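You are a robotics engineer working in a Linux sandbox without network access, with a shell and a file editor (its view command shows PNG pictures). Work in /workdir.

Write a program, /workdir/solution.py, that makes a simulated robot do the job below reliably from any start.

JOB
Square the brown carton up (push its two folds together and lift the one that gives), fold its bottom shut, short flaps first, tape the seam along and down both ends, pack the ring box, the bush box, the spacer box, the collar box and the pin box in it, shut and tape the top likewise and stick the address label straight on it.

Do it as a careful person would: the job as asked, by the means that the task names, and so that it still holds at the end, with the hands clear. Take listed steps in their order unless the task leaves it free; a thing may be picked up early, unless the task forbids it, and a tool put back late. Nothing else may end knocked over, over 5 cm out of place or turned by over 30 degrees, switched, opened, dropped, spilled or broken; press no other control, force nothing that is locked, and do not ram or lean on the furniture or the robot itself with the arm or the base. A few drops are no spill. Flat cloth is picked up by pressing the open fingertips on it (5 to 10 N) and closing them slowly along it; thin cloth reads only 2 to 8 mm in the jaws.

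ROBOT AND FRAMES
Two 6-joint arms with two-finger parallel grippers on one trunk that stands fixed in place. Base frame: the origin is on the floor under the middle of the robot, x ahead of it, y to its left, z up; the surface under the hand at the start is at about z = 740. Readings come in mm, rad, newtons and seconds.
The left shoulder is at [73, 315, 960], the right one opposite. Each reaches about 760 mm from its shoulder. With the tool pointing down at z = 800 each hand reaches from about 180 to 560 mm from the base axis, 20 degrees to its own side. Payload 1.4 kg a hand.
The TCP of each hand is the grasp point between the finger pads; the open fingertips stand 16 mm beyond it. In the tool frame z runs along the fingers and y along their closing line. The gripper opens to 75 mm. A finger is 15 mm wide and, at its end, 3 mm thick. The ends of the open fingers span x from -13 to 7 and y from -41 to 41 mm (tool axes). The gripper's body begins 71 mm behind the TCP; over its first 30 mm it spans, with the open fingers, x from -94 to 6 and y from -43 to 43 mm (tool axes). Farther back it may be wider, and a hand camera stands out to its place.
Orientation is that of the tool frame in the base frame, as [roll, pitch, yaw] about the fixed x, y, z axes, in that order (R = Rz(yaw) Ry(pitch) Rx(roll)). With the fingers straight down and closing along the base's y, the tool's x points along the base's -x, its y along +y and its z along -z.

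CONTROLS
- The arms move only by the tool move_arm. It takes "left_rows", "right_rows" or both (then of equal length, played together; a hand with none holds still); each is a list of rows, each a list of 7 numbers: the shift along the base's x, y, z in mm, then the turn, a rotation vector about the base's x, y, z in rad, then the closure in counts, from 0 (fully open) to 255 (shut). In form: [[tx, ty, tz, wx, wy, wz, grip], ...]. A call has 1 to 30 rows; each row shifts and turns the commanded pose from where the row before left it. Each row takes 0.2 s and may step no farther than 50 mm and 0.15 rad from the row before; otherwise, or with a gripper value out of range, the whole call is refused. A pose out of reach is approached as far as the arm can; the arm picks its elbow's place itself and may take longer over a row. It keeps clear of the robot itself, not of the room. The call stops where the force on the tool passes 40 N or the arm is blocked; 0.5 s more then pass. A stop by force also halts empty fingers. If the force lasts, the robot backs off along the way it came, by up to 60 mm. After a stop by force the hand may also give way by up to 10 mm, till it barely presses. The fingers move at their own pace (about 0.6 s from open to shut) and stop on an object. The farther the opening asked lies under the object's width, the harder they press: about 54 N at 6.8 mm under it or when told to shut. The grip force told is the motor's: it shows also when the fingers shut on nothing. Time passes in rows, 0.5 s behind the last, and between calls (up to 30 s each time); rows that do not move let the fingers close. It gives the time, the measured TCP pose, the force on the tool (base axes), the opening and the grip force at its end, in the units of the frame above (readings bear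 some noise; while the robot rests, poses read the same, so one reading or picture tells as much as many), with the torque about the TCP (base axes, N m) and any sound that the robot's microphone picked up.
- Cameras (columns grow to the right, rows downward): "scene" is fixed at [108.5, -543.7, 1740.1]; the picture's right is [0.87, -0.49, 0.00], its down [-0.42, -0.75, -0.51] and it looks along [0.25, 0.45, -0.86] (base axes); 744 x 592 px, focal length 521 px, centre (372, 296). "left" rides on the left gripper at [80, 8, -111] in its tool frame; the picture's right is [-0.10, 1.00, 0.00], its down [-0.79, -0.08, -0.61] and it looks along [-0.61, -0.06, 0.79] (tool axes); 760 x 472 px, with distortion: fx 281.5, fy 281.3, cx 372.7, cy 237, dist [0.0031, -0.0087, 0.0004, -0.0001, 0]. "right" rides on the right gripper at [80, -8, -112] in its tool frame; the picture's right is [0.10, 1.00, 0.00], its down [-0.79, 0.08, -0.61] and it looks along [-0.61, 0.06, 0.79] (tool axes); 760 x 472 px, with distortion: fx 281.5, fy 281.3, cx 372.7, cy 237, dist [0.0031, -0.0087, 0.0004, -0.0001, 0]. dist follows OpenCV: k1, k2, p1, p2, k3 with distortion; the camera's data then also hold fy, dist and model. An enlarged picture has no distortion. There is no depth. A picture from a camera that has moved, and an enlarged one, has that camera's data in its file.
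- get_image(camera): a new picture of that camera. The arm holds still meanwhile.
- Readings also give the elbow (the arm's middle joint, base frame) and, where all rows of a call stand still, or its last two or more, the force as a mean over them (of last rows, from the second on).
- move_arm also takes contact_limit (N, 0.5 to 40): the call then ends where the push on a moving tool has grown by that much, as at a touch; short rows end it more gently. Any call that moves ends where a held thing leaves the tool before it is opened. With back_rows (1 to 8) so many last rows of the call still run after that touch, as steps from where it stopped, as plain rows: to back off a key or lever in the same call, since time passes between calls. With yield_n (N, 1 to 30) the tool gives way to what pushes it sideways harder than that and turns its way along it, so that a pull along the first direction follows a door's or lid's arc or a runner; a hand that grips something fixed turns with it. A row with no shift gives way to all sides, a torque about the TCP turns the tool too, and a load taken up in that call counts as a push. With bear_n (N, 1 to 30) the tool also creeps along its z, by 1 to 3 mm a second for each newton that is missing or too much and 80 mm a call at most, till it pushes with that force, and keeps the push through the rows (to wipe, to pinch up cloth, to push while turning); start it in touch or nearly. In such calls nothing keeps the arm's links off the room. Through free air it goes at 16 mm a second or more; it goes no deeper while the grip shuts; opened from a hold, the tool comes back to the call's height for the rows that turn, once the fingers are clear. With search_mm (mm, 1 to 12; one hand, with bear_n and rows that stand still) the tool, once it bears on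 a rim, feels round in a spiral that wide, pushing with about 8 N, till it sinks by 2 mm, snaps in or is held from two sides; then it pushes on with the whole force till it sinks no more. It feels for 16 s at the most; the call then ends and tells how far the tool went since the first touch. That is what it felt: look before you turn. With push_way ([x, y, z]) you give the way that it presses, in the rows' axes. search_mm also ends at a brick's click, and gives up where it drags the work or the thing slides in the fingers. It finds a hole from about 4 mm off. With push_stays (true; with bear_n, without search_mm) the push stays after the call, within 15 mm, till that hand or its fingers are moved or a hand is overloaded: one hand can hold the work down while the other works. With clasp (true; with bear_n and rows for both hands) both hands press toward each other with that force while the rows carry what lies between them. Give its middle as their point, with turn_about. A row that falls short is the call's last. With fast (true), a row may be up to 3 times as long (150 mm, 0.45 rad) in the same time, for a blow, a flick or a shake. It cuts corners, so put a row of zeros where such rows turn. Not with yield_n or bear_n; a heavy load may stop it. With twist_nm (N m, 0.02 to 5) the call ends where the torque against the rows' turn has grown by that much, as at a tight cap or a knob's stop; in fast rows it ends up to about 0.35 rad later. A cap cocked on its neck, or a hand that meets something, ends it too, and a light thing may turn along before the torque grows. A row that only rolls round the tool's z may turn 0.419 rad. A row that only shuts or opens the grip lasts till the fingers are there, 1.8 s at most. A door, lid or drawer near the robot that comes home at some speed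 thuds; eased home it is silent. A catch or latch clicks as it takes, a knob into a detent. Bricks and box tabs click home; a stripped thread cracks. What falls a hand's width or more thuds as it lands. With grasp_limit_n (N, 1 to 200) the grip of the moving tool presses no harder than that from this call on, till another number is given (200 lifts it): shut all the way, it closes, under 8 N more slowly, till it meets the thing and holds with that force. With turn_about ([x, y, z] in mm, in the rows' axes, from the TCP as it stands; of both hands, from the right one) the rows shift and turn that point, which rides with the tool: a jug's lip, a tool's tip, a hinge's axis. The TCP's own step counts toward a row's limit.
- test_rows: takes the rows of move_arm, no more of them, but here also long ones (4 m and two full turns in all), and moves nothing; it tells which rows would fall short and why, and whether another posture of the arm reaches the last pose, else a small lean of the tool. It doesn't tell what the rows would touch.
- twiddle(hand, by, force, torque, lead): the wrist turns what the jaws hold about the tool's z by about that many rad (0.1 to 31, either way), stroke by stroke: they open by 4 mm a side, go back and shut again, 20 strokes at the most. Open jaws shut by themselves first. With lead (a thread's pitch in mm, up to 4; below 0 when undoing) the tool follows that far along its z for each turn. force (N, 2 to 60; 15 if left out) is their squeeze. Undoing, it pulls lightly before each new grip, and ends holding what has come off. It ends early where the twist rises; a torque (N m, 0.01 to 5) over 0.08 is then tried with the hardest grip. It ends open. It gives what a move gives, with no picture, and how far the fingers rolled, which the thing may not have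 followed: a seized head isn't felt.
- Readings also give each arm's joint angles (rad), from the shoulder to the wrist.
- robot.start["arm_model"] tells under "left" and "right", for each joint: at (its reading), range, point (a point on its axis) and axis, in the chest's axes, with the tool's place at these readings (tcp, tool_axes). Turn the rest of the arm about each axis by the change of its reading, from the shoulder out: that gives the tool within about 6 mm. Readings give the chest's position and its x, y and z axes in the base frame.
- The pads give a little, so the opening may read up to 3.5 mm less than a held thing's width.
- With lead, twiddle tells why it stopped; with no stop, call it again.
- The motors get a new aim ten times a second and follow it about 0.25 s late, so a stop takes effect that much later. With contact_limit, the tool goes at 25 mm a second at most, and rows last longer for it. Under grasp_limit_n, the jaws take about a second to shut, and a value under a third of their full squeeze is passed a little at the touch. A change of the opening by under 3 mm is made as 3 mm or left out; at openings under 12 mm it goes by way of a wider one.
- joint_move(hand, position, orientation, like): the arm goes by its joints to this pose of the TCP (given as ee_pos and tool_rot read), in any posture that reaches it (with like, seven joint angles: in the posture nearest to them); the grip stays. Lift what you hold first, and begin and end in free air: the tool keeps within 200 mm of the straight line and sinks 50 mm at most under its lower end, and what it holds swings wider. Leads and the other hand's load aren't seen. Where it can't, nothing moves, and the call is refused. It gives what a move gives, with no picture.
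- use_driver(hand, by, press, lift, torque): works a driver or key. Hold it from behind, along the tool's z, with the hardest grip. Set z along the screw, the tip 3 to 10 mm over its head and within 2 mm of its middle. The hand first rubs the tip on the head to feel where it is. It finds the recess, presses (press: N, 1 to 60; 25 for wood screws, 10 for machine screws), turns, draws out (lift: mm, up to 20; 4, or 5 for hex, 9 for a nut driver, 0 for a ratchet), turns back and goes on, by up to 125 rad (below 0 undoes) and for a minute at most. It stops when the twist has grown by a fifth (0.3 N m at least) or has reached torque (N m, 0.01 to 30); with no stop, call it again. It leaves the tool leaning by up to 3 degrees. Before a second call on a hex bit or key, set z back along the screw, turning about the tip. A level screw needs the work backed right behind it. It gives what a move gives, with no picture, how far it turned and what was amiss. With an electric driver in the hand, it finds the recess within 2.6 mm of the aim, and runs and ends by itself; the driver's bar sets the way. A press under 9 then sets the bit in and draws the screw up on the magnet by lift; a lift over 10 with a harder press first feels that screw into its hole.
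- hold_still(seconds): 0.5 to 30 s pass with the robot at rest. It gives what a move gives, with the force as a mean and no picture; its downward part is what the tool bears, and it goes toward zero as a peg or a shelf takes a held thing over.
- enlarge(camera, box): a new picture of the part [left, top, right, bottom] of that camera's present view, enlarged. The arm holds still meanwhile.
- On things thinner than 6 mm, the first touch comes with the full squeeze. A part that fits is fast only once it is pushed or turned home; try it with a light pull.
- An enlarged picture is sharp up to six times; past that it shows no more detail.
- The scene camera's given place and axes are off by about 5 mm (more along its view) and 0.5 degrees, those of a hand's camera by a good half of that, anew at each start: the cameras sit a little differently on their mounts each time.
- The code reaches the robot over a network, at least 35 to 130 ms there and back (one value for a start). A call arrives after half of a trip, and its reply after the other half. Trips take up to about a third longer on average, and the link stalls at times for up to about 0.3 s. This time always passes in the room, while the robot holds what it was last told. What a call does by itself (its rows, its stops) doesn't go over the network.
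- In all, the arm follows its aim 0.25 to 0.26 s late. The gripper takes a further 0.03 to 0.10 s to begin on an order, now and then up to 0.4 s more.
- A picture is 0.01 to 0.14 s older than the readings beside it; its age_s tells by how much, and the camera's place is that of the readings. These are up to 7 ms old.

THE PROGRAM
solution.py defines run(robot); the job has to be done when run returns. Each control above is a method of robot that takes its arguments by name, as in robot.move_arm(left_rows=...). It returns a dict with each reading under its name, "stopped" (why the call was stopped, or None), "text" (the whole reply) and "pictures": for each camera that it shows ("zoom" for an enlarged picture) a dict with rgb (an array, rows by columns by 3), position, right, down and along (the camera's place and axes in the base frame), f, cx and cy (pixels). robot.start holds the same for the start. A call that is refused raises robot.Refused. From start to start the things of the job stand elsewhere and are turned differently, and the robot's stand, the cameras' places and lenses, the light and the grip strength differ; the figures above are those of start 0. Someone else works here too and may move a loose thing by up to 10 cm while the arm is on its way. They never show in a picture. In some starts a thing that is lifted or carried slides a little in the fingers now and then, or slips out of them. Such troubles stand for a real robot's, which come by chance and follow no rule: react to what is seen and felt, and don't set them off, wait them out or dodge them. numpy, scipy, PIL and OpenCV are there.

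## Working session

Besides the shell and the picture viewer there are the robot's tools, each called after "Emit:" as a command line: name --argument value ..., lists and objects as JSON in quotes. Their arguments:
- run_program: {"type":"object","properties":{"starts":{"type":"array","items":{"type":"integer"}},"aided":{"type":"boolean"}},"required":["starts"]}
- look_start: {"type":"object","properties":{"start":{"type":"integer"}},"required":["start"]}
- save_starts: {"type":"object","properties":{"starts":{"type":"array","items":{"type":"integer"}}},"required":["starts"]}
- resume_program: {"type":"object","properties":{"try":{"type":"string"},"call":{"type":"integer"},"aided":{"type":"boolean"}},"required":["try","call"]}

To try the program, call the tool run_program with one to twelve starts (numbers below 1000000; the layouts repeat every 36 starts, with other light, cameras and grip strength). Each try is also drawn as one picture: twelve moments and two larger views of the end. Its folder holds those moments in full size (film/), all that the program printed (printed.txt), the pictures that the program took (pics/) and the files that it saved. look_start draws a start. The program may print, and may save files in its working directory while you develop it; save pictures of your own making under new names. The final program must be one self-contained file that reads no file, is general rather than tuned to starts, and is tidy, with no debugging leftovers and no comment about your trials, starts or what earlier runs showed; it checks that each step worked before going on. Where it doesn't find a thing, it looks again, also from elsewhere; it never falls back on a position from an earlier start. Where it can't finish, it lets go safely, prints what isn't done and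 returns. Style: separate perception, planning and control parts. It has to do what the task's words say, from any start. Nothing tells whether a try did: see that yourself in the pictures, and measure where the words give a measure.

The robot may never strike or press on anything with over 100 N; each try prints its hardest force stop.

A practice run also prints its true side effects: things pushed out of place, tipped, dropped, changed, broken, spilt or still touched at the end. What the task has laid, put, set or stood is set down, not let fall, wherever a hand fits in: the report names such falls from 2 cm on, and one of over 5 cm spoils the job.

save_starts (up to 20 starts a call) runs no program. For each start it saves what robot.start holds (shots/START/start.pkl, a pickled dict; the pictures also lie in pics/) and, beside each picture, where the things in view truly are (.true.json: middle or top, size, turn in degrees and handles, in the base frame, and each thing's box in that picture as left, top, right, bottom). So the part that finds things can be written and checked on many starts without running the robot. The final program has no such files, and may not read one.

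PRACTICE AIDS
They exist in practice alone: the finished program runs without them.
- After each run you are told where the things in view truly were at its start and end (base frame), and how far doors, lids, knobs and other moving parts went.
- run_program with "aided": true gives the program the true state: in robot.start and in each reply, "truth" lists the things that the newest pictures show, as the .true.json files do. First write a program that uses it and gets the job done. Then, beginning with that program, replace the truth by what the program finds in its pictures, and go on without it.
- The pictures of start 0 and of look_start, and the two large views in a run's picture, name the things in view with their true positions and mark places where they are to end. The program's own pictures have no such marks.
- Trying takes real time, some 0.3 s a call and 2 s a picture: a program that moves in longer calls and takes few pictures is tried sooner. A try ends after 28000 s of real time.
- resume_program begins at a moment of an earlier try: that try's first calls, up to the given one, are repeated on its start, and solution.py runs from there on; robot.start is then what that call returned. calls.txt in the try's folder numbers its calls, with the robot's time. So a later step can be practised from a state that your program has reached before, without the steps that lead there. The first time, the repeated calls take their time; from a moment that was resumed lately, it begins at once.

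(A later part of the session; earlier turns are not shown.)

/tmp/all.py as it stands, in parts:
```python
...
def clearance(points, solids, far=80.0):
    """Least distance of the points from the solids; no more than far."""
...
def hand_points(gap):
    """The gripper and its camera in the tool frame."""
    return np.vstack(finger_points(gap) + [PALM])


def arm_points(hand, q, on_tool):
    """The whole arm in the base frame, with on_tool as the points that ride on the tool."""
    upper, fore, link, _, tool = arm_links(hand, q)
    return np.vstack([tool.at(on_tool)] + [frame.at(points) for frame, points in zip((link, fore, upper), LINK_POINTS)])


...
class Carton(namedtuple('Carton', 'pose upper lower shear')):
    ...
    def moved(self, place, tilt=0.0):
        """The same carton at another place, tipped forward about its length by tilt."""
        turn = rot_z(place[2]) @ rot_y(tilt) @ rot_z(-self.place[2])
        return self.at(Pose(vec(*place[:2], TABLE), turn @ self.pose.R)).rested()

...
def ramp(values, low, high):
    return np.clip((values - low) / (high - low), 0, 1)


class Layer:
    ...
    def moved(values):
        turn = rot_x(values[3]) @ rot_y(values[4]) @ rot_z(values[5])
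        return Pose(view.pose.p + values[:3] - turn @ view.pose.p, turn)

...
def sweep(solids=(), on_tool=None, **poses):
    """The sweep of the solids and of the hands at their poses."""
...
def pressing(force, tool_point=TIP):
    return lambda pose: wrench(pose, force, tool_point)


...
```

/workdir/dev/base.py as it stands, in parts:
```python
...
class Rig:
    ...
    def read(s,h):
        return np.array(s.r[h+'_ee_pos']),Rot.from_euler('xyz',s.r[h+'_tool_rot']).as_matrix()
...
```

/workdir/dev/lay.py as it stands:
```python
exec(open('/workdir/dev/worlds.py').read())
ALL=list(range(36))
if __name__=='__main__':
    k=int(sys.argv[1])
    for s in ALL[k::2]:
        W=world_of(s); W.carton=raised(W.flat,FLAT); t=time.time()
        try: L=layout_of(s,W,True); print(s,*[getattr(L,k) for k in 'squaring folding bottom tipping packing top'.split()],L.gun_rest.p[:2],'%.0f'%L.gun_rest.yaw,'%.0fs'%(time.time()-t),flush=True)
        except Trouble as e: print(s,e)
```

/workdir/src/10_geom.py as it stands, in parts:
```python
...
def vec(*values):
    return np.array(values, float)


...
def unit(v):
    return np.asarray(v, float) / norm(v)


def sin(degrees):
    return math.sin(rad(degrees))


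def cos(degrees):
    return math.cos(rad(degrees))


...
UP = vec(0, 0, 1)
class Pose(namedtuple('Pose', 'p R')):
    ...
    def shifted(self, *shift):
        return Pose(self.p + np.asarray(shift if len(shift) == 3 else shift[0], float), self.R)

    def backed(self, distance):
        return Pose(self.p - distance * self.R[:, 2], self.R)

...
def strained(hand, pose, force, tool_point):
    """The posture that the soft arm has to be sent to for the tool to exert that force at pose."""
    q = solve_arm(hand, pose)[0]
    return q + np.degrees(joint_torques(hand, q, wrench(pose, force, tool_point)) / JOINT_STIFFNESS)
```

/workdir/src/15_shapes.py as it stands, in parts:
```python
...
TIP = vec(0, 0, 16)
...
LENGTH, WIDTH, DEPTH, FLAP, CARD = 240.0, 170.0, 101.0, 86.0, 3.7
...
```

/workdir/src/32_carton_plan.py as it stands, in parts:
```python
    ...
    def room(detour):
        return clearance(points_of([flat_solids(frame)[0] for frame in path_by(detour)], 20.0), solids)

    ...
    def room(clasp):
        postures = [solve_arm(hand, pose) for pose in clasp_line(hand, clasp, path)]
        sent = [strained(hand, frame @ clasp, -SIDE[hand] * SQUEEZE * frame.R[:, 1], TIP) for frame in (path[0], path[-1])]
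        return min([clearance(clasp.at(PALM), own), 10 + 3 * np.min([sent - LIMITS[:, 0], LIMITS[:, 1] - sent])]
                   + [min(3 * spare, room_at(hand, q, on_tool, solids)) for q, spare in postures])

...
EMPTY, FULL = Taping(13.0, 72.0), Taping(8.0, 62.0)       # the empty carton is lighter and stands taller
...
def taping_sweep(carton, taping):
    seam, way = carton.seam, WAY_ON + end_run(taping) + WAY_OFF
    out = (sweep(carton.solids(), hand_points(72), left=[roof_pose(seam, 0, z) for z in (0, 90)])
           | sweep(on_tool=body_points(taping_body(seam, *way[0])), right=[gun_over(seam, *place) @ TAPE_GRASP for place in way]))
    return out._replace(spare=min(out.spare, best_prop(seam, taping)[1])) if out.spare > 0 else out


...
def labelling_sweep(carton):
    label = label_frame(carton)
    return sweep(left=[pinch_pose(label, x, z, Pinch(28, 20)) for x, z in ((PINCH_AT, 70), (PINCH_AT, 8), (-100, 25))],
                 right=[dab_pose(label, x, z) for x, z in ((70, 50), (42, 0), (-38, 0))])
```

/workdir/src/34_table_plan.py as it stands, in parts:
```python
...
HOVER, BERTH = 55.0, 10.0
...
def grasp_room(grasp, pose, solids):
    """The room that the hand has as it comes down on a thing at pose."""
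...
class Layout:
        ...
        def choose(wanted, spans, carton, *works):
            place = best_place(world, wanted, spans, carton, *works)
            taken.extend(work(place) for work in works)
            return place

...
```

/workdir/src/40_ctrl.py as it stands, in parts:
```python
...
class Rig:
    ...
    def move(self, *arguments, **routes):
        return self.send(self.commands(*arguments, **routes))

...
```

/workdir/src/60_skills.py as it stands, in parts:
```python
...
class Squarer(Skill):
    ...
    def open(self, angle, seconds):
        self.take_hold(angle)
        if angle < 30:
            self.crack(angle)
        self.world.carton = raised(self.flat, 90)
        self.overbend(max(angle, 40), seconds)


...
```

```bash
cd /workdir; wc -l src/*.py; python3 dev/unused.py; awk 'length>140 {print FILENAME": "FNR": "length}' src/*.py; sed -n 1,40p src/10_geom.py
```

```text
   219 src/10_geom.py
   257 src/15_shapes.py
   182 src/20_views.py
   230 src/22_fitting.py
   187 src/24_things.py
   137 src/26_carton.py
    38 src/28_world.py
   143 src/30_plan.py
   299 src/32_carton_plan.py
   251 src/34_table_plan.py
   267 src/40_ctrl.py
   119 src/50_moves.py
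   175 src/55_eyes.py
   492 src/60_skills.py
   393 src/70_job.py
  3389 total
unused ['run']
undefined []
long [(1518, 142), (1639, 141), (1765, 141), (1784, 146), (1935, 145), (2621, 142), (2630, 145)]
src/32_carton_plan.py: 125: 142
src/32_carton_plan.py: 246: 141
src/34_table_plan.py: 73: 141
src/34_table_plan.py: 92: 146
src/34_table_plan.py: 243: 145
src/60_skills.py: 117: 142
src/60_skills.py: 126: 145
"""Sets up, packs, tapes and labels a carton with two soft arms.

Geometry and shapes  frames, the arms' kinematics, and models of the robot and of the things of the job
Perception           learns from the hands' pictures where the cameras truly are, and fits the models to them
Planning             free ways, grasps, the hands' poses at the carton, and a place on the table for each step
Control              moves that allow for the joints' give and friction, and the skills made of them
The job              the steps in their order; each is checked, and begun anew after trouble

Lengths are in mm, angles in degrees and forces in N."""

import math
from collections import namedtuple
from contextlib import suppress
from copy import copy
from functools import lru_cache, reduce
from itertools import combinations, product, takewhile

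import cv2
import numpy as np
from scipy import ndimage
from scipy.sparse import coo_matrix, csgraph
from scipy.spatial.transform import Rotation

# =============================================================================
# Geometry and arm kinematics (mm, base frame)
# =============================================================================

TABLE = 740.0
SIDE = {'left': 1.0, 'right': -1.0}
OTHER = {'left': 'right', 'right': 'left'}
rad, deg = math.radians, math.degrees


class Trouble(Exception):
    """A step could not be done or did not check out."""


class Stopped(Trouble):
    """The robot ended a move early."""
```

```bash
cd /workdir; sed -n 123,127p src/32_carton_plan.py; echo ---; sed -n 244,248p src/32_carton_plan.py; echo ---; sed -n 71,75p src/34_table_plan.py; echo ---; sed -n 90,94p src/34_table_plan.py; echo ---; sed -n 241,245p src/34_table_plan.py; echo ---; sed -n 115,128p src/60_skills.py
```

```text
    side, lean = SIDE[hand], np.interp(angle, (-75, 0, 110, 170), (68, 55, 42, 10))
    radius, off = np.interp(angle, (-90, 0, 90, 120, 160), (70, 62, 54, 54, 62)), 4.5 + out
    point = (aside * ramp(angle, 0, 60), side * (LENGTH / 2 - radius * sin(angle) + off * cos(angle)), radius * cos(angle) + off * sin(angle))
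    turn = rot_z(side * np.interp(angle, (-75, 0), (18, 0))) @ rot_y(-np.interp(angle, (-75, 0, 100), (0, 18, 0)))
    R = turn @ axes((0, -side * sin(lean), -cos(lean)), (0, side, 0))
---
            least = min(least, clearance(arm_points('left', solve_arm('left', pose)[0], on_tool), solids))
        if least > 0:
            least = min(least, clearance(arm_points('left', strained('left', pose, -taping.press * UP, TIP) - faults[0], on_tool), sent) - 8)
        return least

---
            return 2.5 * spare - 20
        taken = sweep(on_tool=hand_points(grasp.width + 4), **{grasp.hand: line})
        return min(taken.room(solids + other_row), 3 * clearance(taken.points, walls) + 6, 1.5 * grasp_room(grasp, box.pose, solids + walls))

    options = [(cost, (grasp, turn)) for cost, grasp in box_grasps(box, hands_for(box.pose)) for turn in (90, -90)]
---

    def room(hand, touch, shift):
        taken = sweep(on_tool=hand_points(0), **{hand: [touch.backed(far).shifted(share * shift) for far in (0, HOVER) for share in (0, 0.5, 1)]})
        return min(taken.room(solids), 10 * (taken.points[:, 2].min() - top[2] + 7))

---
        self.tipping = choose((420, 0, 0), (near[0], near[1], (0, 12, 24)), tipped, carried(closed, self.bottom, tumble_path))
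        self.packing = choose((390, 0, 0), near, upright, packing, carried(tipped, self.tipping, tumble_path))
        self.top = choose((440, -85, 36), turned, full, lambda place: taping_sweep(full.moved(place), FULL) | labelling_sweep(full.moved(place)),
                          carried(full, self.packing, slide_path))
        self.open_carton = upright.moved(self.packing).bent(left=-66, right=-66)
---
        self.mover.move(40, push=push, rest=1, **{hand: drag_pose(hand, self.flat, 9) for hand in SIDE})
        routes = {hand: [drag_pose(hand, frame, 9) for frame in path] for hand in SIDE}
        self.mover.move(80, push={hand: pressing(2.2 * unit(route[-1].p - route[-3].p) - 5 * UP) for hand, route in routes.items()}, **routes)
        self.flat, self.world.carton = path[-1], raised(path[-1], FLAT)
        self.mover.move(60, **{hand: drag_pose(hand, self.flat, 50) for hand in SIDE})

    def straddle(self, angle, y=0.0, z=-1.0):
        return straddle_pose(self.flat, angle, self.gap, y, z)

    def squeeze(self, angles, force, lift, speed=40, rest=0, stop=STOP, y=0.0):
        """Push the folds together while the right one goes through the angles."""
        push = {'left': pressing(self.flat.R @ vec(0, -force, -self.press - max(lift, 0))), 'right': pressing(self.flat.R @ vec(0, force, lift))}
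        self.mover.move(speed, push=push, rest=rest, left=stop_pose(self.flat, stop), right=[self.straddle(angle, y) for angle in angles])
```

```bash
cd /workdir; cat src/70_job.py
```

```text
# =============================================================================
# The job, step by step
# =============================================================================

ATTEMPTS = 8
BOX_WEIGHT = 2.5
ROLLER_OFFSETS = (-2, -6, 3)        # across the seam, from one pass of the tape gun to the next


class Job:
    """Each step first looks how things stand, so that it can be begun anew after trouble."""

    def __init__(self, robot):
        self.rig, self.world = Rig(robot), World()
        self.mover = Mover(self.rig, self.world)
        self.eyes, self.porter = Eyes(self.mover), Porter(self.mover)
        self.layout = self.gun_home = None
        self.passes, self.strip_laid = 0, False     # of the tape gun, at the seam that is being taped
        self.in_hand = {}       # by hand: the name of the thing, its grasp and where it was taken from

    def steps(self):
        return [('look over the table', self.look_over),
                ('make room', self.make_room),
                ('square the carton up', self.square_up),
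                ('fold the bottom shut', self.fold_bottom),
                ('tape the bottom', lambda: self.tape(self.fold_bottom, self.layout.bottom, EMPTY)),
                ('turn the carton over', self.turn_over),
                *[('pack the ' + name, lambda name=name: self.pack(name)) for name in CELLS],
                ('fold the top shut', self.fold_top),
                ('tape the top', lambda: self.tape(self.fold_top, self.layout.top, FULL)),
                ('stick the label on', self.stick_label)]

    def closing_steps(self):
        """What is done at the end even if the job could not be finished."""
        return [('put the tape gun back', self.put_gun_back)] * bool(self.layout) + [('take the hands clear', self.finish)]

    def attempt(self, name, step):
        """Whether the step could be done. Whatever goes wrong ends only that attempt, so that the hands can still be freed."""
        for count in range(ATTEMPTS):
            try:
                if count:
                    self.recover()
                step()
                return True
            except Exception as trouble:
                print('%s: %s' % (name, trouble))
        return False

    def recover(self):
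        """Get the hands free after trouble: find what has slipped from them and set down what has not."""
        self.eyes.sure = False
        self.mover.recover()
        for hand, (name, grasp, source) in list(self.in_hand.items()):
            arm = self.rig[hand]
            if not self.porter.holds(grasp) or not arm.carried:
                self.porter.release(hand, grasp.gap)
                self.laid(hand, flat_pose(*(arm.aim @ grasp.hold.inverse()).p[:2], source.yaw, source.p[2]))
                self.eyes.locate_gun() if name == 'gun' else self.find_stray(name)
            elif name != 'gun':
                self.put(hand, source)

    # ------------------------------------------------------------------------- boxes and gun

    def laid(self, hand, pose):
        """Note that the thing from the hand now lies at pose."""
        name = self.in_hand.pop(hand)[0]
        if name == 'gun':
            self.world.gun = pose
        else:
            self.world.boxes[name] = self.world.lifted[name]._replace(pose=pose)

    def find_stray(self, name):
        """Find a box that has gone astray, on the table or in the carton."""
        world = self.world
        world.fallen.add(name)
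        try:
            self.eyes.locate_box(name)
            if np.all(np.abs(world.carton.pose.local(world.boxes[name].pose.p)) < vec(WIDTH, LENGTH, DEPTH) / 2):
                world.remove(name)
        except Trouble:
            if not shows_in(self.eyes.watch_spot(world.carton.rim.p), world.carton, name):
                raise
            world.remove(name)

    def put(self, hand, pose):
        self.porter.put(self.in_hand[hand][1], pose)
        self.laid(hand, pose)

    def put_if_free(self, hand, pose):
        """Set a box down at pose; if something lies there, take it back and see what has moved."""
        _, grasp, source = self.in_hand[hand]
        if self.porter.put(grasp, pose, 14):
            self.laid(hand, pose)
        else:
            self.put(hand, source)
            self.eyes.check_boxes(self.eyes.watch_spot(pose.p, 130))

    def pick(self, name, grasp, pose, solids, weight, middle):
        try:
            self.porter.pick(grasp, pose, solids, weight, middle)
        finally:
            if self.rig[grasp.hand].carried:
                self.in_hand[grasp.hand] = (name, grasp, pose)
                self.world.remove(name)

    def reach_box(self, name, plan):
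        """Take a hand over a box as plan(box) says: with a grasp, and what is to follow. Gives both."""
        world = self.world
        for _ in range(4):
            box = world.boxes[name]
            grasp, sequel = plan(box)
            self.mover.stand_aside(OTHER[grasp.hand])
            self.porter.hover(grasp, box.pose)
            self.eyes.locate_box(name, self.eyes.look(grasp.hand))
            distance, angle = box.pose.gap(world.boxes[name].pose)
            if distance < 8 and angle < 10 and np.array_equal(box.half, world.boxes[name].half):
                return grasp, sequel
        raise Trouble('the %s does not stay where it is' % name)

    def pick_box(self, name, grasp):
        box = self.world.boxes[name]
        self.pick(name, grasp, box.pose, [box], BOX_WEIGHT, box.pose.p)

    def fetch_gun(self, hold):
        world, grasp = self.world, gun_grasp(hold)
        if 'right' in self.in_hand:
            if self.in_hand['right'][1].hold is hold:
                return
            self.put('right', self.layout.gun_rest)
        for _ in range(4):
            gun = world.gun
            if margin('right', [(gun @ hold).backed(height) for height in (0, HOVER)]) < 2:
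                if hold is CARRY_GRASP:
                    raise Trouble('the tape gun is out of reach')
                self.move_gun(self.layout.gun_rest)
                continue
            self.porter.hover(grasp, gun)
            self.eyes.locate_gun()
            if gun.gap(world.gun)[0] < 15:
                gun = world.gun
                return self.pick('gun', grasp, gun, gun_solids(gun) + drooped_head(gun @ hold, gun), GUN_WEIGHT, gun.at(GUN_MIDDLE))
        raise Trouble('the tape gun does not stay where it is')

    def move_gun(self, goal):
        self.fetch_gun(CARRY_GRASP)
        self.put('right', goal)

    def move_box(self, name, busy, least_room=0):
        """Park a box clear of the busy points; if it cannot be grasped where it lies, only draw it out from there."""
        world = self.world

        def plan(box):
            grasps = [best_grasp(box, world.solids(name), hands=[hand]) for hand in hands_for(box.pose)]
            grasps = [grasp for grasp, room in grasps if room >= 3]
            if not grasps:
                return best_drawing(box, world.table, world.solids(name))
            for grasp in grasps:
                goal, room = best_parking(name, grasp, world, self.layout, busy)
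                if room >= least_room:
                    return grasp, goal
            raise Crowded('there is no free place for the ' + name)

        grasp, goal = self.reach_box(name, plan)
        if grasp.width:
            self.pick_box(name, grasp)
            self.put_if_free(grasp.hand, goal)
        else:
            self.porter.draw(grasp, world.boxes[name].pose, goal)
            world.boxes[name] = world.boxes[name]._replace(pose=goal)
            self.eyes.locate_box(name, self.eyes.look(grasp.hand))

    def clear_boxes(self):
        """Park the boxes that lie in the way, the freest first."""
        world = self.world
        for _ in range(2 * len(BOXES)):
            names = [name for name, box in world.boxes.items() if self.layout.in_way(box)]
            if not names:
                break
            self.move_box(max(names, key=lambda name: best_grasp(world.boxes[name], world.solids(name))[1]), self.layout.busy)

    def make_packable(self, name, carton, busy):
        """If there is little room to pack a box into the carton from where it lies, move it, given a free place."""
        with suppress(Crowded):
            for wanted in (6, 3, 0):
                if best_packing(name, self.world, carton)[2] > wanted:
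                    break
                self.move_box(name, busy, 3)

    def free_boxes(self):
        """While the carton lies flat, bring the boxes to where they can be packed from."""
        for name in CELLS:
            self.make_packable(name, self.layout.open_carton, self.layout.busy)

    # ------------------------------------------------------------------------- the steps

    def look_over(self):
        self.eyes.survey()
        self.gun_home, self.layout = self.world.gun, Layout(self.world)

    def make_room(self):
        self.clear_boxes()
        if not self.world.gun or self.world.gun.gap(self.layout.gun_rest)[0] > 30:
            self.move_gun(self.layout.gun_rest)
        self.free_boxes()

    def square_up(self):
        world, goal, firm = self.world, flat_pose(*self.layout.squaring).shifted(0, -Squarer.PLAY / 2, 0), False
        if world.carton.shear < -80:
            Squarer(self.mover).hover()
        for _ in range(10):
            self.eyes.locate_lying()
            self.clear_boxes()
            squarer, short = Squarer(self.mover, firm), -world.carton.shear
            distance, angle = squarer.flat.gap(goal)
            if short < 3.5:
                return
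            if short < 80:
                squarer.open(90 - short, min(7.0, 0.4 * short))
            elif distance < 14 and angle < 5:
                squarer.open(FLAT, 7.0)
                firm = not firm
            else:
                squarer.drag(drag_path(squarer.flat, goal, world.solids('carton')))
                self.free_boxes()
        raise Trouble('the carton does not stay square')

    def tumble(self, place):
        """Give the carton a quarter turn forward."""
        before = self.world.carton
        self.clear_boxes()
        self.mover.carry(tumble_path(before, place))
        self.eyes.locate_carton(self.world.carton, before, shear=3)
        if self.world.carton.pose.R[:, 2] @ before.pose.R[:, 2] > 0.7:
            raise Trouble('the carton did not turn')

    def slide(self, place, within=16.0):
        """Bring the carton to a place unless it is there."""
        aim = place
        for _ in range(3):
            if norm((self.world.carton.place - place) * (1, 1, 3)) < within:
                break
            self.clear_boxes()
            self.mover.carry(slide_path(self.world.carton, aim))
            self.eyes.locate_carton()
            aim = place + np.clip(aim - self.world.carton.place, -vec(22, 22, 10), vec(22, 22, 10))

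    def fold_bottom(self):
        world = self.world
        self.eyes.make_sure()
        if world.carton.pose.R[2, 2] < 0.7:
            self.tumble(self.layout.folding)
        for _ in range(5):
            self.slide(self.layout.folding, 35)
            angles, folder = world.carton.upper, Folder(self.mover)
            risen = [hand for hand in SIDE if angles[hand] < 80 and angles['near'] < 20]
            if risen:
                folder.crease_shorts(SIDE)
            elif not world.carton.half_shut:
                folder.crease_longs()
            else:
                return
            self.eyes.locate_flaps()
        raise Trouble('the flaps do not stay folded')

    def tape(self, fold, place, taping):
        """Tape the upper seam at the place; fold is the step that leaves its flaps half shut."""
        world = self.world
        if 'right' in self.in_hand:
            self.put('right', self.layout.gun_rest)
        if not self.strip_laid:
            self.eyes.make_sure()
            if not world.carton.half_shut:
                fold()
            self.slide(place)
            taper = Taper(self.eyes, taping, ROLLER_OFFSETS[self.passes % len(ROLLER_OFFSETS)])
            taper.set_flaps()
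            self.fetch_gun(TAPE_GRASP)
            taper.approach()
            self.passes += 1
            taper.tape()
            self.strip_laid = True
            self.put('right', self.layout.gun_rest)
        whole, self.strip_laid = self.eyes.taped(), False
        if not whole:
            raise Trouble('the tape is not whole')
        world.carton, self.passes = world.carton.bent(**SHUT_FLAPS), 0

    def turn_over(self):
        world = self.world
        self.eyes.make_sure()
        if world.carton.upper['near'] > 60:
            if world.carton.pose.R[2, 2] > 0.7:
                self.tumble(self.layout.tipping)
            if world.carton.pose.R[2, 2] > -0.7:
                self.tumble(self.layout.packing)
            world.carton = world.carton.inverted()
        self.slide(self.layout.packing, 30)
        for _ in range(3):
            upright = [hand for hand in SIDE if world.carton.upper[hand] > -48]
            if not upright:
                return
            Folder(self.mover).spread(upright)
            self.eyes.locate_flaps()
        raise Trouble('the short flaps do not stay spread')

    def pack(self, name):
        world = self.world
        self.eyes.make_sure()
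        if name not in world.boxes:
            return

        def plan(_):
            grasp, way, room = best_packing(name, world, world.carton)
            if room < -2:
                raise Trouble('the %s cannot be packed from where it lies' % name)
            return grasp, way

        self.make_packable(name, world.carton, points_of(world.carton.solids()))
        grasp, way = self.reach_box(name, plan)
        self.pick_box(name, grasp)
        outward = np.sign(world.slots()[name].pose.p[0])
        self.porter.pack(grasp, way, [world.carton.rim.R @ vec(outward * x, y, 0) for x, y in ((0, 0), (6, -6), (-4, -12))])
        del self.in_hand[grasp.hand]
        views = self.eyes.look(grasp.hand) + self.eyes.locate_flaps()
        if not shows_in(views, world.carton, name):
            world.boxes[name] = world.lifted[name]
            self.find_stray(name)
            raise Trouble('the %s did not show in the carton' % name)

    def fold_top(self):
        world = self.world
        self.eyes.make_sure()
        for _ in range(4):
            self.slide(self.layout.packing, 35)
            angles, folder = world.carton.upper, Folder(self.mover)
            if world.carton.half_shut:
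                return
            folder.shut_over_goods() if max(angles['near'], angles['far']) < 20 else folder.crease_longs()
            self.eyes.locate_flaps()
        raise Trouble('the flaps do not stay folded')

    def take_label(self):
        self.mover.stand_aside('right')
        self.eyes.locate_label()
        Labeller(self.mover).peel()
        if self.eyes.label_left_behind():
            self.porter.release('left', PINCH_GAP)
            raise Trouble('the label stayed on its feeder')

    def stick_label(self):
        eyes, left = self.eyes, self.rig['left']
        if not eyes.sure and not left.carried and eyes.stuck_label():
            self.mover.stand_aside('left')
            Labeller(self.mover).press_down()
        else:
            eyes.make_sure()
            if not left.carried:
                self.take_label()
            labeller = Labeller(self.mover)
            labeller.bring()
            labeller.stick()
        label = eyes.stuck_label()
        if not label or abs(wrap(label.yaw - self.world.carton.seam.yaw, 180)) > 10:
            raise Trouble('the label is not straight on the carton')

    def put_gun_back(self):
        world = self.world
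        self.eyes.make_sure()
        self.slide(place_clear_of(world, self.gun_home), 10)
        self.mover.stand_aside('left')
        self.move_gun(self.gun_home)
        self.eyes.locate_gun()
        distance, angle = world.gun.gap(self.gun_home)
        if distance > 20 or angle > 12:
            raise Trouble('the tape gun is not in its place')

    def finish(self):
        """Set down what the hands hold and take them clear."""
        self.recover()
        if 'right' in self.in_hand:
            self.put('right', self.layout.gun_rest)
        self.mover.stand_aside(*SIDE)


def run(robot):
    job = Job(robot)
    steps = job.steps()
    while steps and job.attempt(*steps[0]):
        steps.pop(0)
    undone = [name for name, _ in steps] + [name for name, step in job.closing_steps() if not job.attempt(name, step)]
    print('Not done: ' + '; '.join(undone) if undone else 'All done.')
```

```bash
cd /workdir; cp -r src bak/src_1930; python3 - <<'E'
import re
def sub(f, old, new):
    s=open(f).read(); assert s.count(old)==1,(f,old); open(f,'w').write(s.replace(old,new))
sub('src/32_carton_plan.py',"    point = (aside * ramp(angle, 0, 60), side * (LENGTH / 2 - radius * sin(angle) + off * cos(angle)), radius * cos(angle) + off * sin(angle))\n",
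"    point = (aside * ramp(angle, 0, 60), side * (LENGTH / 2 - radius * sin(angle) + off * cos(angle)),\n             radius * cos(angle) + off * sin(angle))\n")
sub('src/32_carton_plan.py',"            least = min(least, clearance(arm_points('left', strained('left', pose, -taping.press * UP, TIP) - faults[0], on_tool), sent) - 8)\n",
"            joints = strained('left', pose, -taping.press * UP, TIP) - faults[0]\n            least = min(least, clearance(arm_points('left', joints, on_tool), sent) - 8)\n")
sub('src/34_table_plan.py',"        return min(taken.room(solids + other_row), 3 * clearance(taken.points, walls) + 6, 1.5 * grasp_room(grasp, box.pose, solids + walls))\n",
"        return min(taken.room(solids + other_row), 3 * clearance(taken.points, walls) + 6,\n                   1.5 * grasp_room(grasp, box.pose, solids + walls))\n")
sub('src/34_table_plan.py',"        taken = sweep(on_tool=hand_points(0), **{hand: [touch.backed(far).shifted(share * shift) for far in (0, HOVER) for share in (0, 0.5, 1)]})\n",
"        poses = [touch.backed(far).shifted(share * shift) for far in (0, HOVER) for share in (0, 0.5, 1)]\n        taken = sweep(on_tool=hand_points(0), **{hand: poses})\n")
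sub('src/34_table_plan.py',"        self.top = choose((440, -85, 36), turned, full, lambda place: taping_sweep(full.moved(place), FULL) | labelling_sweep(full.moved(place)),\n",
"        self.top = choose((440, -85, 36), turned, full,\n                          lambda place: taping_sweep(full.moved(place), FULL) | labelling_sweep(full.moved(place)),\n")
sub('src/60_skills.py',"        self.mover.move(80, push={hand: pressing(2.2 * unit(route[-1].p - route[-3].p) - 5 * UP) for hand, route in routes.items()}, **routes)\n",
"        push = {hand: pressing(2.2 * unit(route[-1].p - route[-3].p) - 5 * UP) for hand, route in routes.items()}\n        self.mover.move(80, push=push, **routes)\n")
sub('src/60_skills.py',"        push = {'left': pressing(self.flat.R @ vec(0, -force, -self.press - max(lift, 0))), 'right': pressing(self.flat.R @ vec(0, force, lift))}\n",
"        push = {'left': pressing(self.flat.R @ vec(0, -force, -self.press - max(lift, 0))),\n                'right': pressing(self.flat.R @ vec(0, force, lift))}\n")
sub('src/10_geom.py',"from scipy.spatial.transform import Rotation\n\n# ====","from scipy.spatial.transform import Rotation\n\n\n# ====")
E
sed -n 232,250p src/32_carton_plan.py; sed -n 86,100p src/34_table_plan.py; sed -n 108,122p src/60_skills.py; python3 dev/unused.py; grep -n "csgraph\|coo_matrix" src/*.py
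```

```text
    The robot keeps the arms apart as they are sent, so their strain and their faults (left, right) count too."""
    on_tool = hand_points(10)
    solids = [solid for place in end_run(taping) for solid in body_solids(taping_body(seam, *place))]
    postures = [strained('right', gun_over(seam, *place) @ TAPE_GRASP, -push * seam.R[:, 0], TAPE_GRASP.local(ROLLER))
                for place, push in product(end_run(taping), (0, ROLLER_PUSH))]
    sent = [solid for q in postures for solid in arm_solids('right', q - faults[1], 20)]
    turns = ((-95, -45), (-95, 0), (-75, 45), (-55, 45), (-20, -45))
    options = [(lean / 6 + abs(w) * taping.press / 60, placed(seam.at(u, w, 0), rot_z(yaw) @ rot_y(-lean) @ DOWN @ rot_z(spin), TIP))
               for u, w, (yaw, spin), lean in product((20, 45, 70), (-45, -20, 0), turns, (35, 45, 55))]

    def room(pose):
        least = 2.5 * margin('left', [pose, pose.shifted(0, 0, 25)])
        if least > 0:
            least = min(least, clearance(arm_points('left', solve_arm('left', pose)[0], on_tool), solids))
        if least > 0:
            joints = strained('left', pose, -taping.press * UP, TIP) - faults[0]
            least = min(least, clearance(arm_points('left', joints, on_tool), sent) - 8)
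        return least



def best_drawing(box, table, solids):
    """Where shut fingertips can press on a box, and the frame that they draw it to so that it can be grasped."""
    top = box.pose.at(0, 0, box.half[2])

    def room(hand, touch, shift):
        poses = [touch.backed(far).shifted(share * shift) for far in (0, HOVER) for share in (0, 0.5, 1)]
        taken = sweep(on_tool=hand_points(0), **{hand: poses})
        return min(taken.room(solids), 10 * (taken.points[:, 2].min() - top[2] + 7))

    def gain(hand, touch, shift):
        stops = [box._replace(pose=box.pose.shifted(share * shift)) for share in (0.25, 0.5, 0.75, 1)]
        least = min(clearance(points_of(stops) + 4.5 * UP, solids) + 3, on_table(table, points_of(stops)).min())
        return best_grasp(stops[-1], solids, 4.5)[1] if least > 0 and room(hand, touch, shift) > 0 else -1000
        self.rig.jaws(left=0, right=0)
        self.mover.travel(**{hand: drag_pose(hand, self.flat, 50) for hand in SIDE})

    def drag(self, path):
        push = {hand: pressing(-5 * UP) for hand in SIDE}
        self.hover()
        self.mover.move(50, **{hand: drag_pose(hand, self.flat, 14) for hand in SIDE})
        self.mover.move(40, push=push, rest=1, **{hand: drag_pose(hand, self.flat, 9) for hand in SIDE})
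        routes = {hand: [drag_pose(hand, frame, 9) for frame in path] for hand in SIDE}
        push = {hand: pressing(2.2 * unit(route[-1].p - route[-3].p) - 5 * UP) for hand, route in routes.items()}
        self.mover.move(80, push=push, **routes)
        self.flat, self.world.carton = path[-1], raised(path[-1], FLAT)
        self.mover.move(60, **{hand: drag_pose(hand, self.flat, 50) for hand in SIDE})

    def straddle(self, angle, y=0.0, z=-1.0):
unused ['run']
undefined []
long []
src/10_geom.py:21:from scipy.sparse import coo_matrix, csgraph
src/20_views.py:95:    graph = coo_matrix((np.ones(len(links)), links.T), shape=(firsts[-1],) * 2)
src/20_views.py:96:    feature = csgraph.connected_components(graph, directed=False)[1]
```

```bash
cd /workdir; export OMP_NUM_THREADS=1; time python3 dev/mock.py 0 0 0 2>&1 | tail -8; cat dev/build.py
```

```text
0 0 moves 804 cpu 37 [6, 3, 3, 5, 4, 1, 2, 1, 1, 2, 1, 5, 2, 1, 0] ['put l [284. 536.]', 'put r [ 256. -494.]', 'put l [312. 340.]', 'packR']
import sys,glob,pickle,base64
# build.py LAST [extra.py|-] [run_start call]
last=int(sys.argv[1]); res=''
if len(sys.argv)>3:
    d=glob.glob('/workdir/runs/%s'%sys.argv[3]); assert len(d)==1,d
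    log=pickle.load(open(d[0]+'/log.pkl','rb')); res=base64.b64encode(pickle.dumps((log['static'],log['states'][int(sys.argv[4])]))).decode(); print(d[0],len(res))
src=''.join(open(f).read() for f in sorted(glob.glob('/workdir/src/*.py')))
src+='\nLAST=%d\nRESUME=%r\n'%(last,res)+open('/workdir/dev/dev.py').read()
if len(sys.argv)>2 and sys.argv[2]!='-':
    for e in sys.argv[2].split(','): src+=open('/workdir/dev/%s.py'%e).read()
open('/workdir/solution.py','w').write(src); compile(src,'solution.py','exec')
real	0m38.881s
user	0m37.556s
sys	0m0.308s
```

```bash
cd /workdir; cat src/*.py > solution.py; python3 -c "
import solution as s, numpy as np
g=s.coo_matrix((np.ones(2), np.array([[0,1],[2,3]]).T), shape=(5,5)); print(s.csgraph.connected_components(g, directed=False))"; grep -n "truth\|open(\|pickle\|print(" solution.py; sed -n 80,100p src/20_views.py
```

```text
(3, array([0, 0, 1, 1, 2], dtype=int32))
2677:    def open(self, angle, seconds):
3052:                print('%s: %s' % (name, trouble))
3224:                squarer.open(90 - short, min(7.0, 0.4 * short))
3226:                squarer.open(FLAT, 7.0)
3397:    print('Not done: ' + '; '.join(undone) if undone else 'All done.')
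    likeness[rows, best] = 0
    kept = rows[mutual & (1 - top < 0.55 * (1 - likeness.max(axis=1)))]
    if len(kept) < 10:
        return []
    _, fitting = cv2.findEssentialMat(first[0][kept], second[0][best[kept]], np.eye(3), cv2.RANSAC, 0.999, 0.004)
    kept = [] if fitting is None or fitting.sum() < 10 else kept[fitting.ravel() > 0]
    return [(i, best[i]) for i in kept]


def track_features(views):
    """For each sighting of a feature that three or more views show: its view, its feature and its place."""
    found = [features(view) for view in views]
    firsts = np.cumsum([0] + [len(places) for places, _ in found])
    links = np.array([(firsts[a] + i, firsts[b] + j) for a, b in combinations(range(len(views)), 2)
                      for i, j in matches(found[a], found[b])]).reshape(-1, 2)
    graph = coo_matrix((np.ones(len(links)), links.T), shape=(firsts[-1],) * 2)
    feature = csgraph.connected_components(graph, directed=False)[1]
    view = np.repeat(np.arange(len(views)), np.diff(firsts))
    _, pair, repeats = np.unique(feature * len(views) + view, return_inverse=True, return_counts=True)
    kept = repeats[pair] == 1
    kept &= np.bincount(feature, kept)[feature] >= 3
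```

```bash
cd /workdir; nproc; for d in runs/099_* runs/100_*; do echo $d $(stat -c %y $d/printed.txt | cut -c12-19) $(ls -tr $d/pics | head -1 | xargs -I{} stat -c %y $d/pics/{} | cut -c12-19); done; df -h /workdir | tail -1
```

```text
2
runs/099_start100 18:30:03 00:00:00
runs/099_start103 18:21:15 00:00:00
runs/099_start105 18:30:47 00:00:00
runs/099_start119 18:24:13 00:00:00
runs/099_start134 18:26:55 00:00:00
runs/099_start137 18:17:03 00:00:00
runs/099_start144 18:10:38 00:00:00
runs/099_start92 18:23:15 00:00:00
runs/100_start176 19:24:36 00:00:00
runs/100_start178 19:24:08 00:00:00
runs/100_start179 19:24:27 00:00:00
runs/100_start182 19:24:49 00:00:00
runs/100_start187 19:27:52 00:00:00
runs/100_start192 19:26:57 00:00:00
runs/100_start198 19:23:50 00:00:00
runs/100_start199 19:26:14 00:00:00
/dev/vda        252G  6.4G   75G   8% /
```

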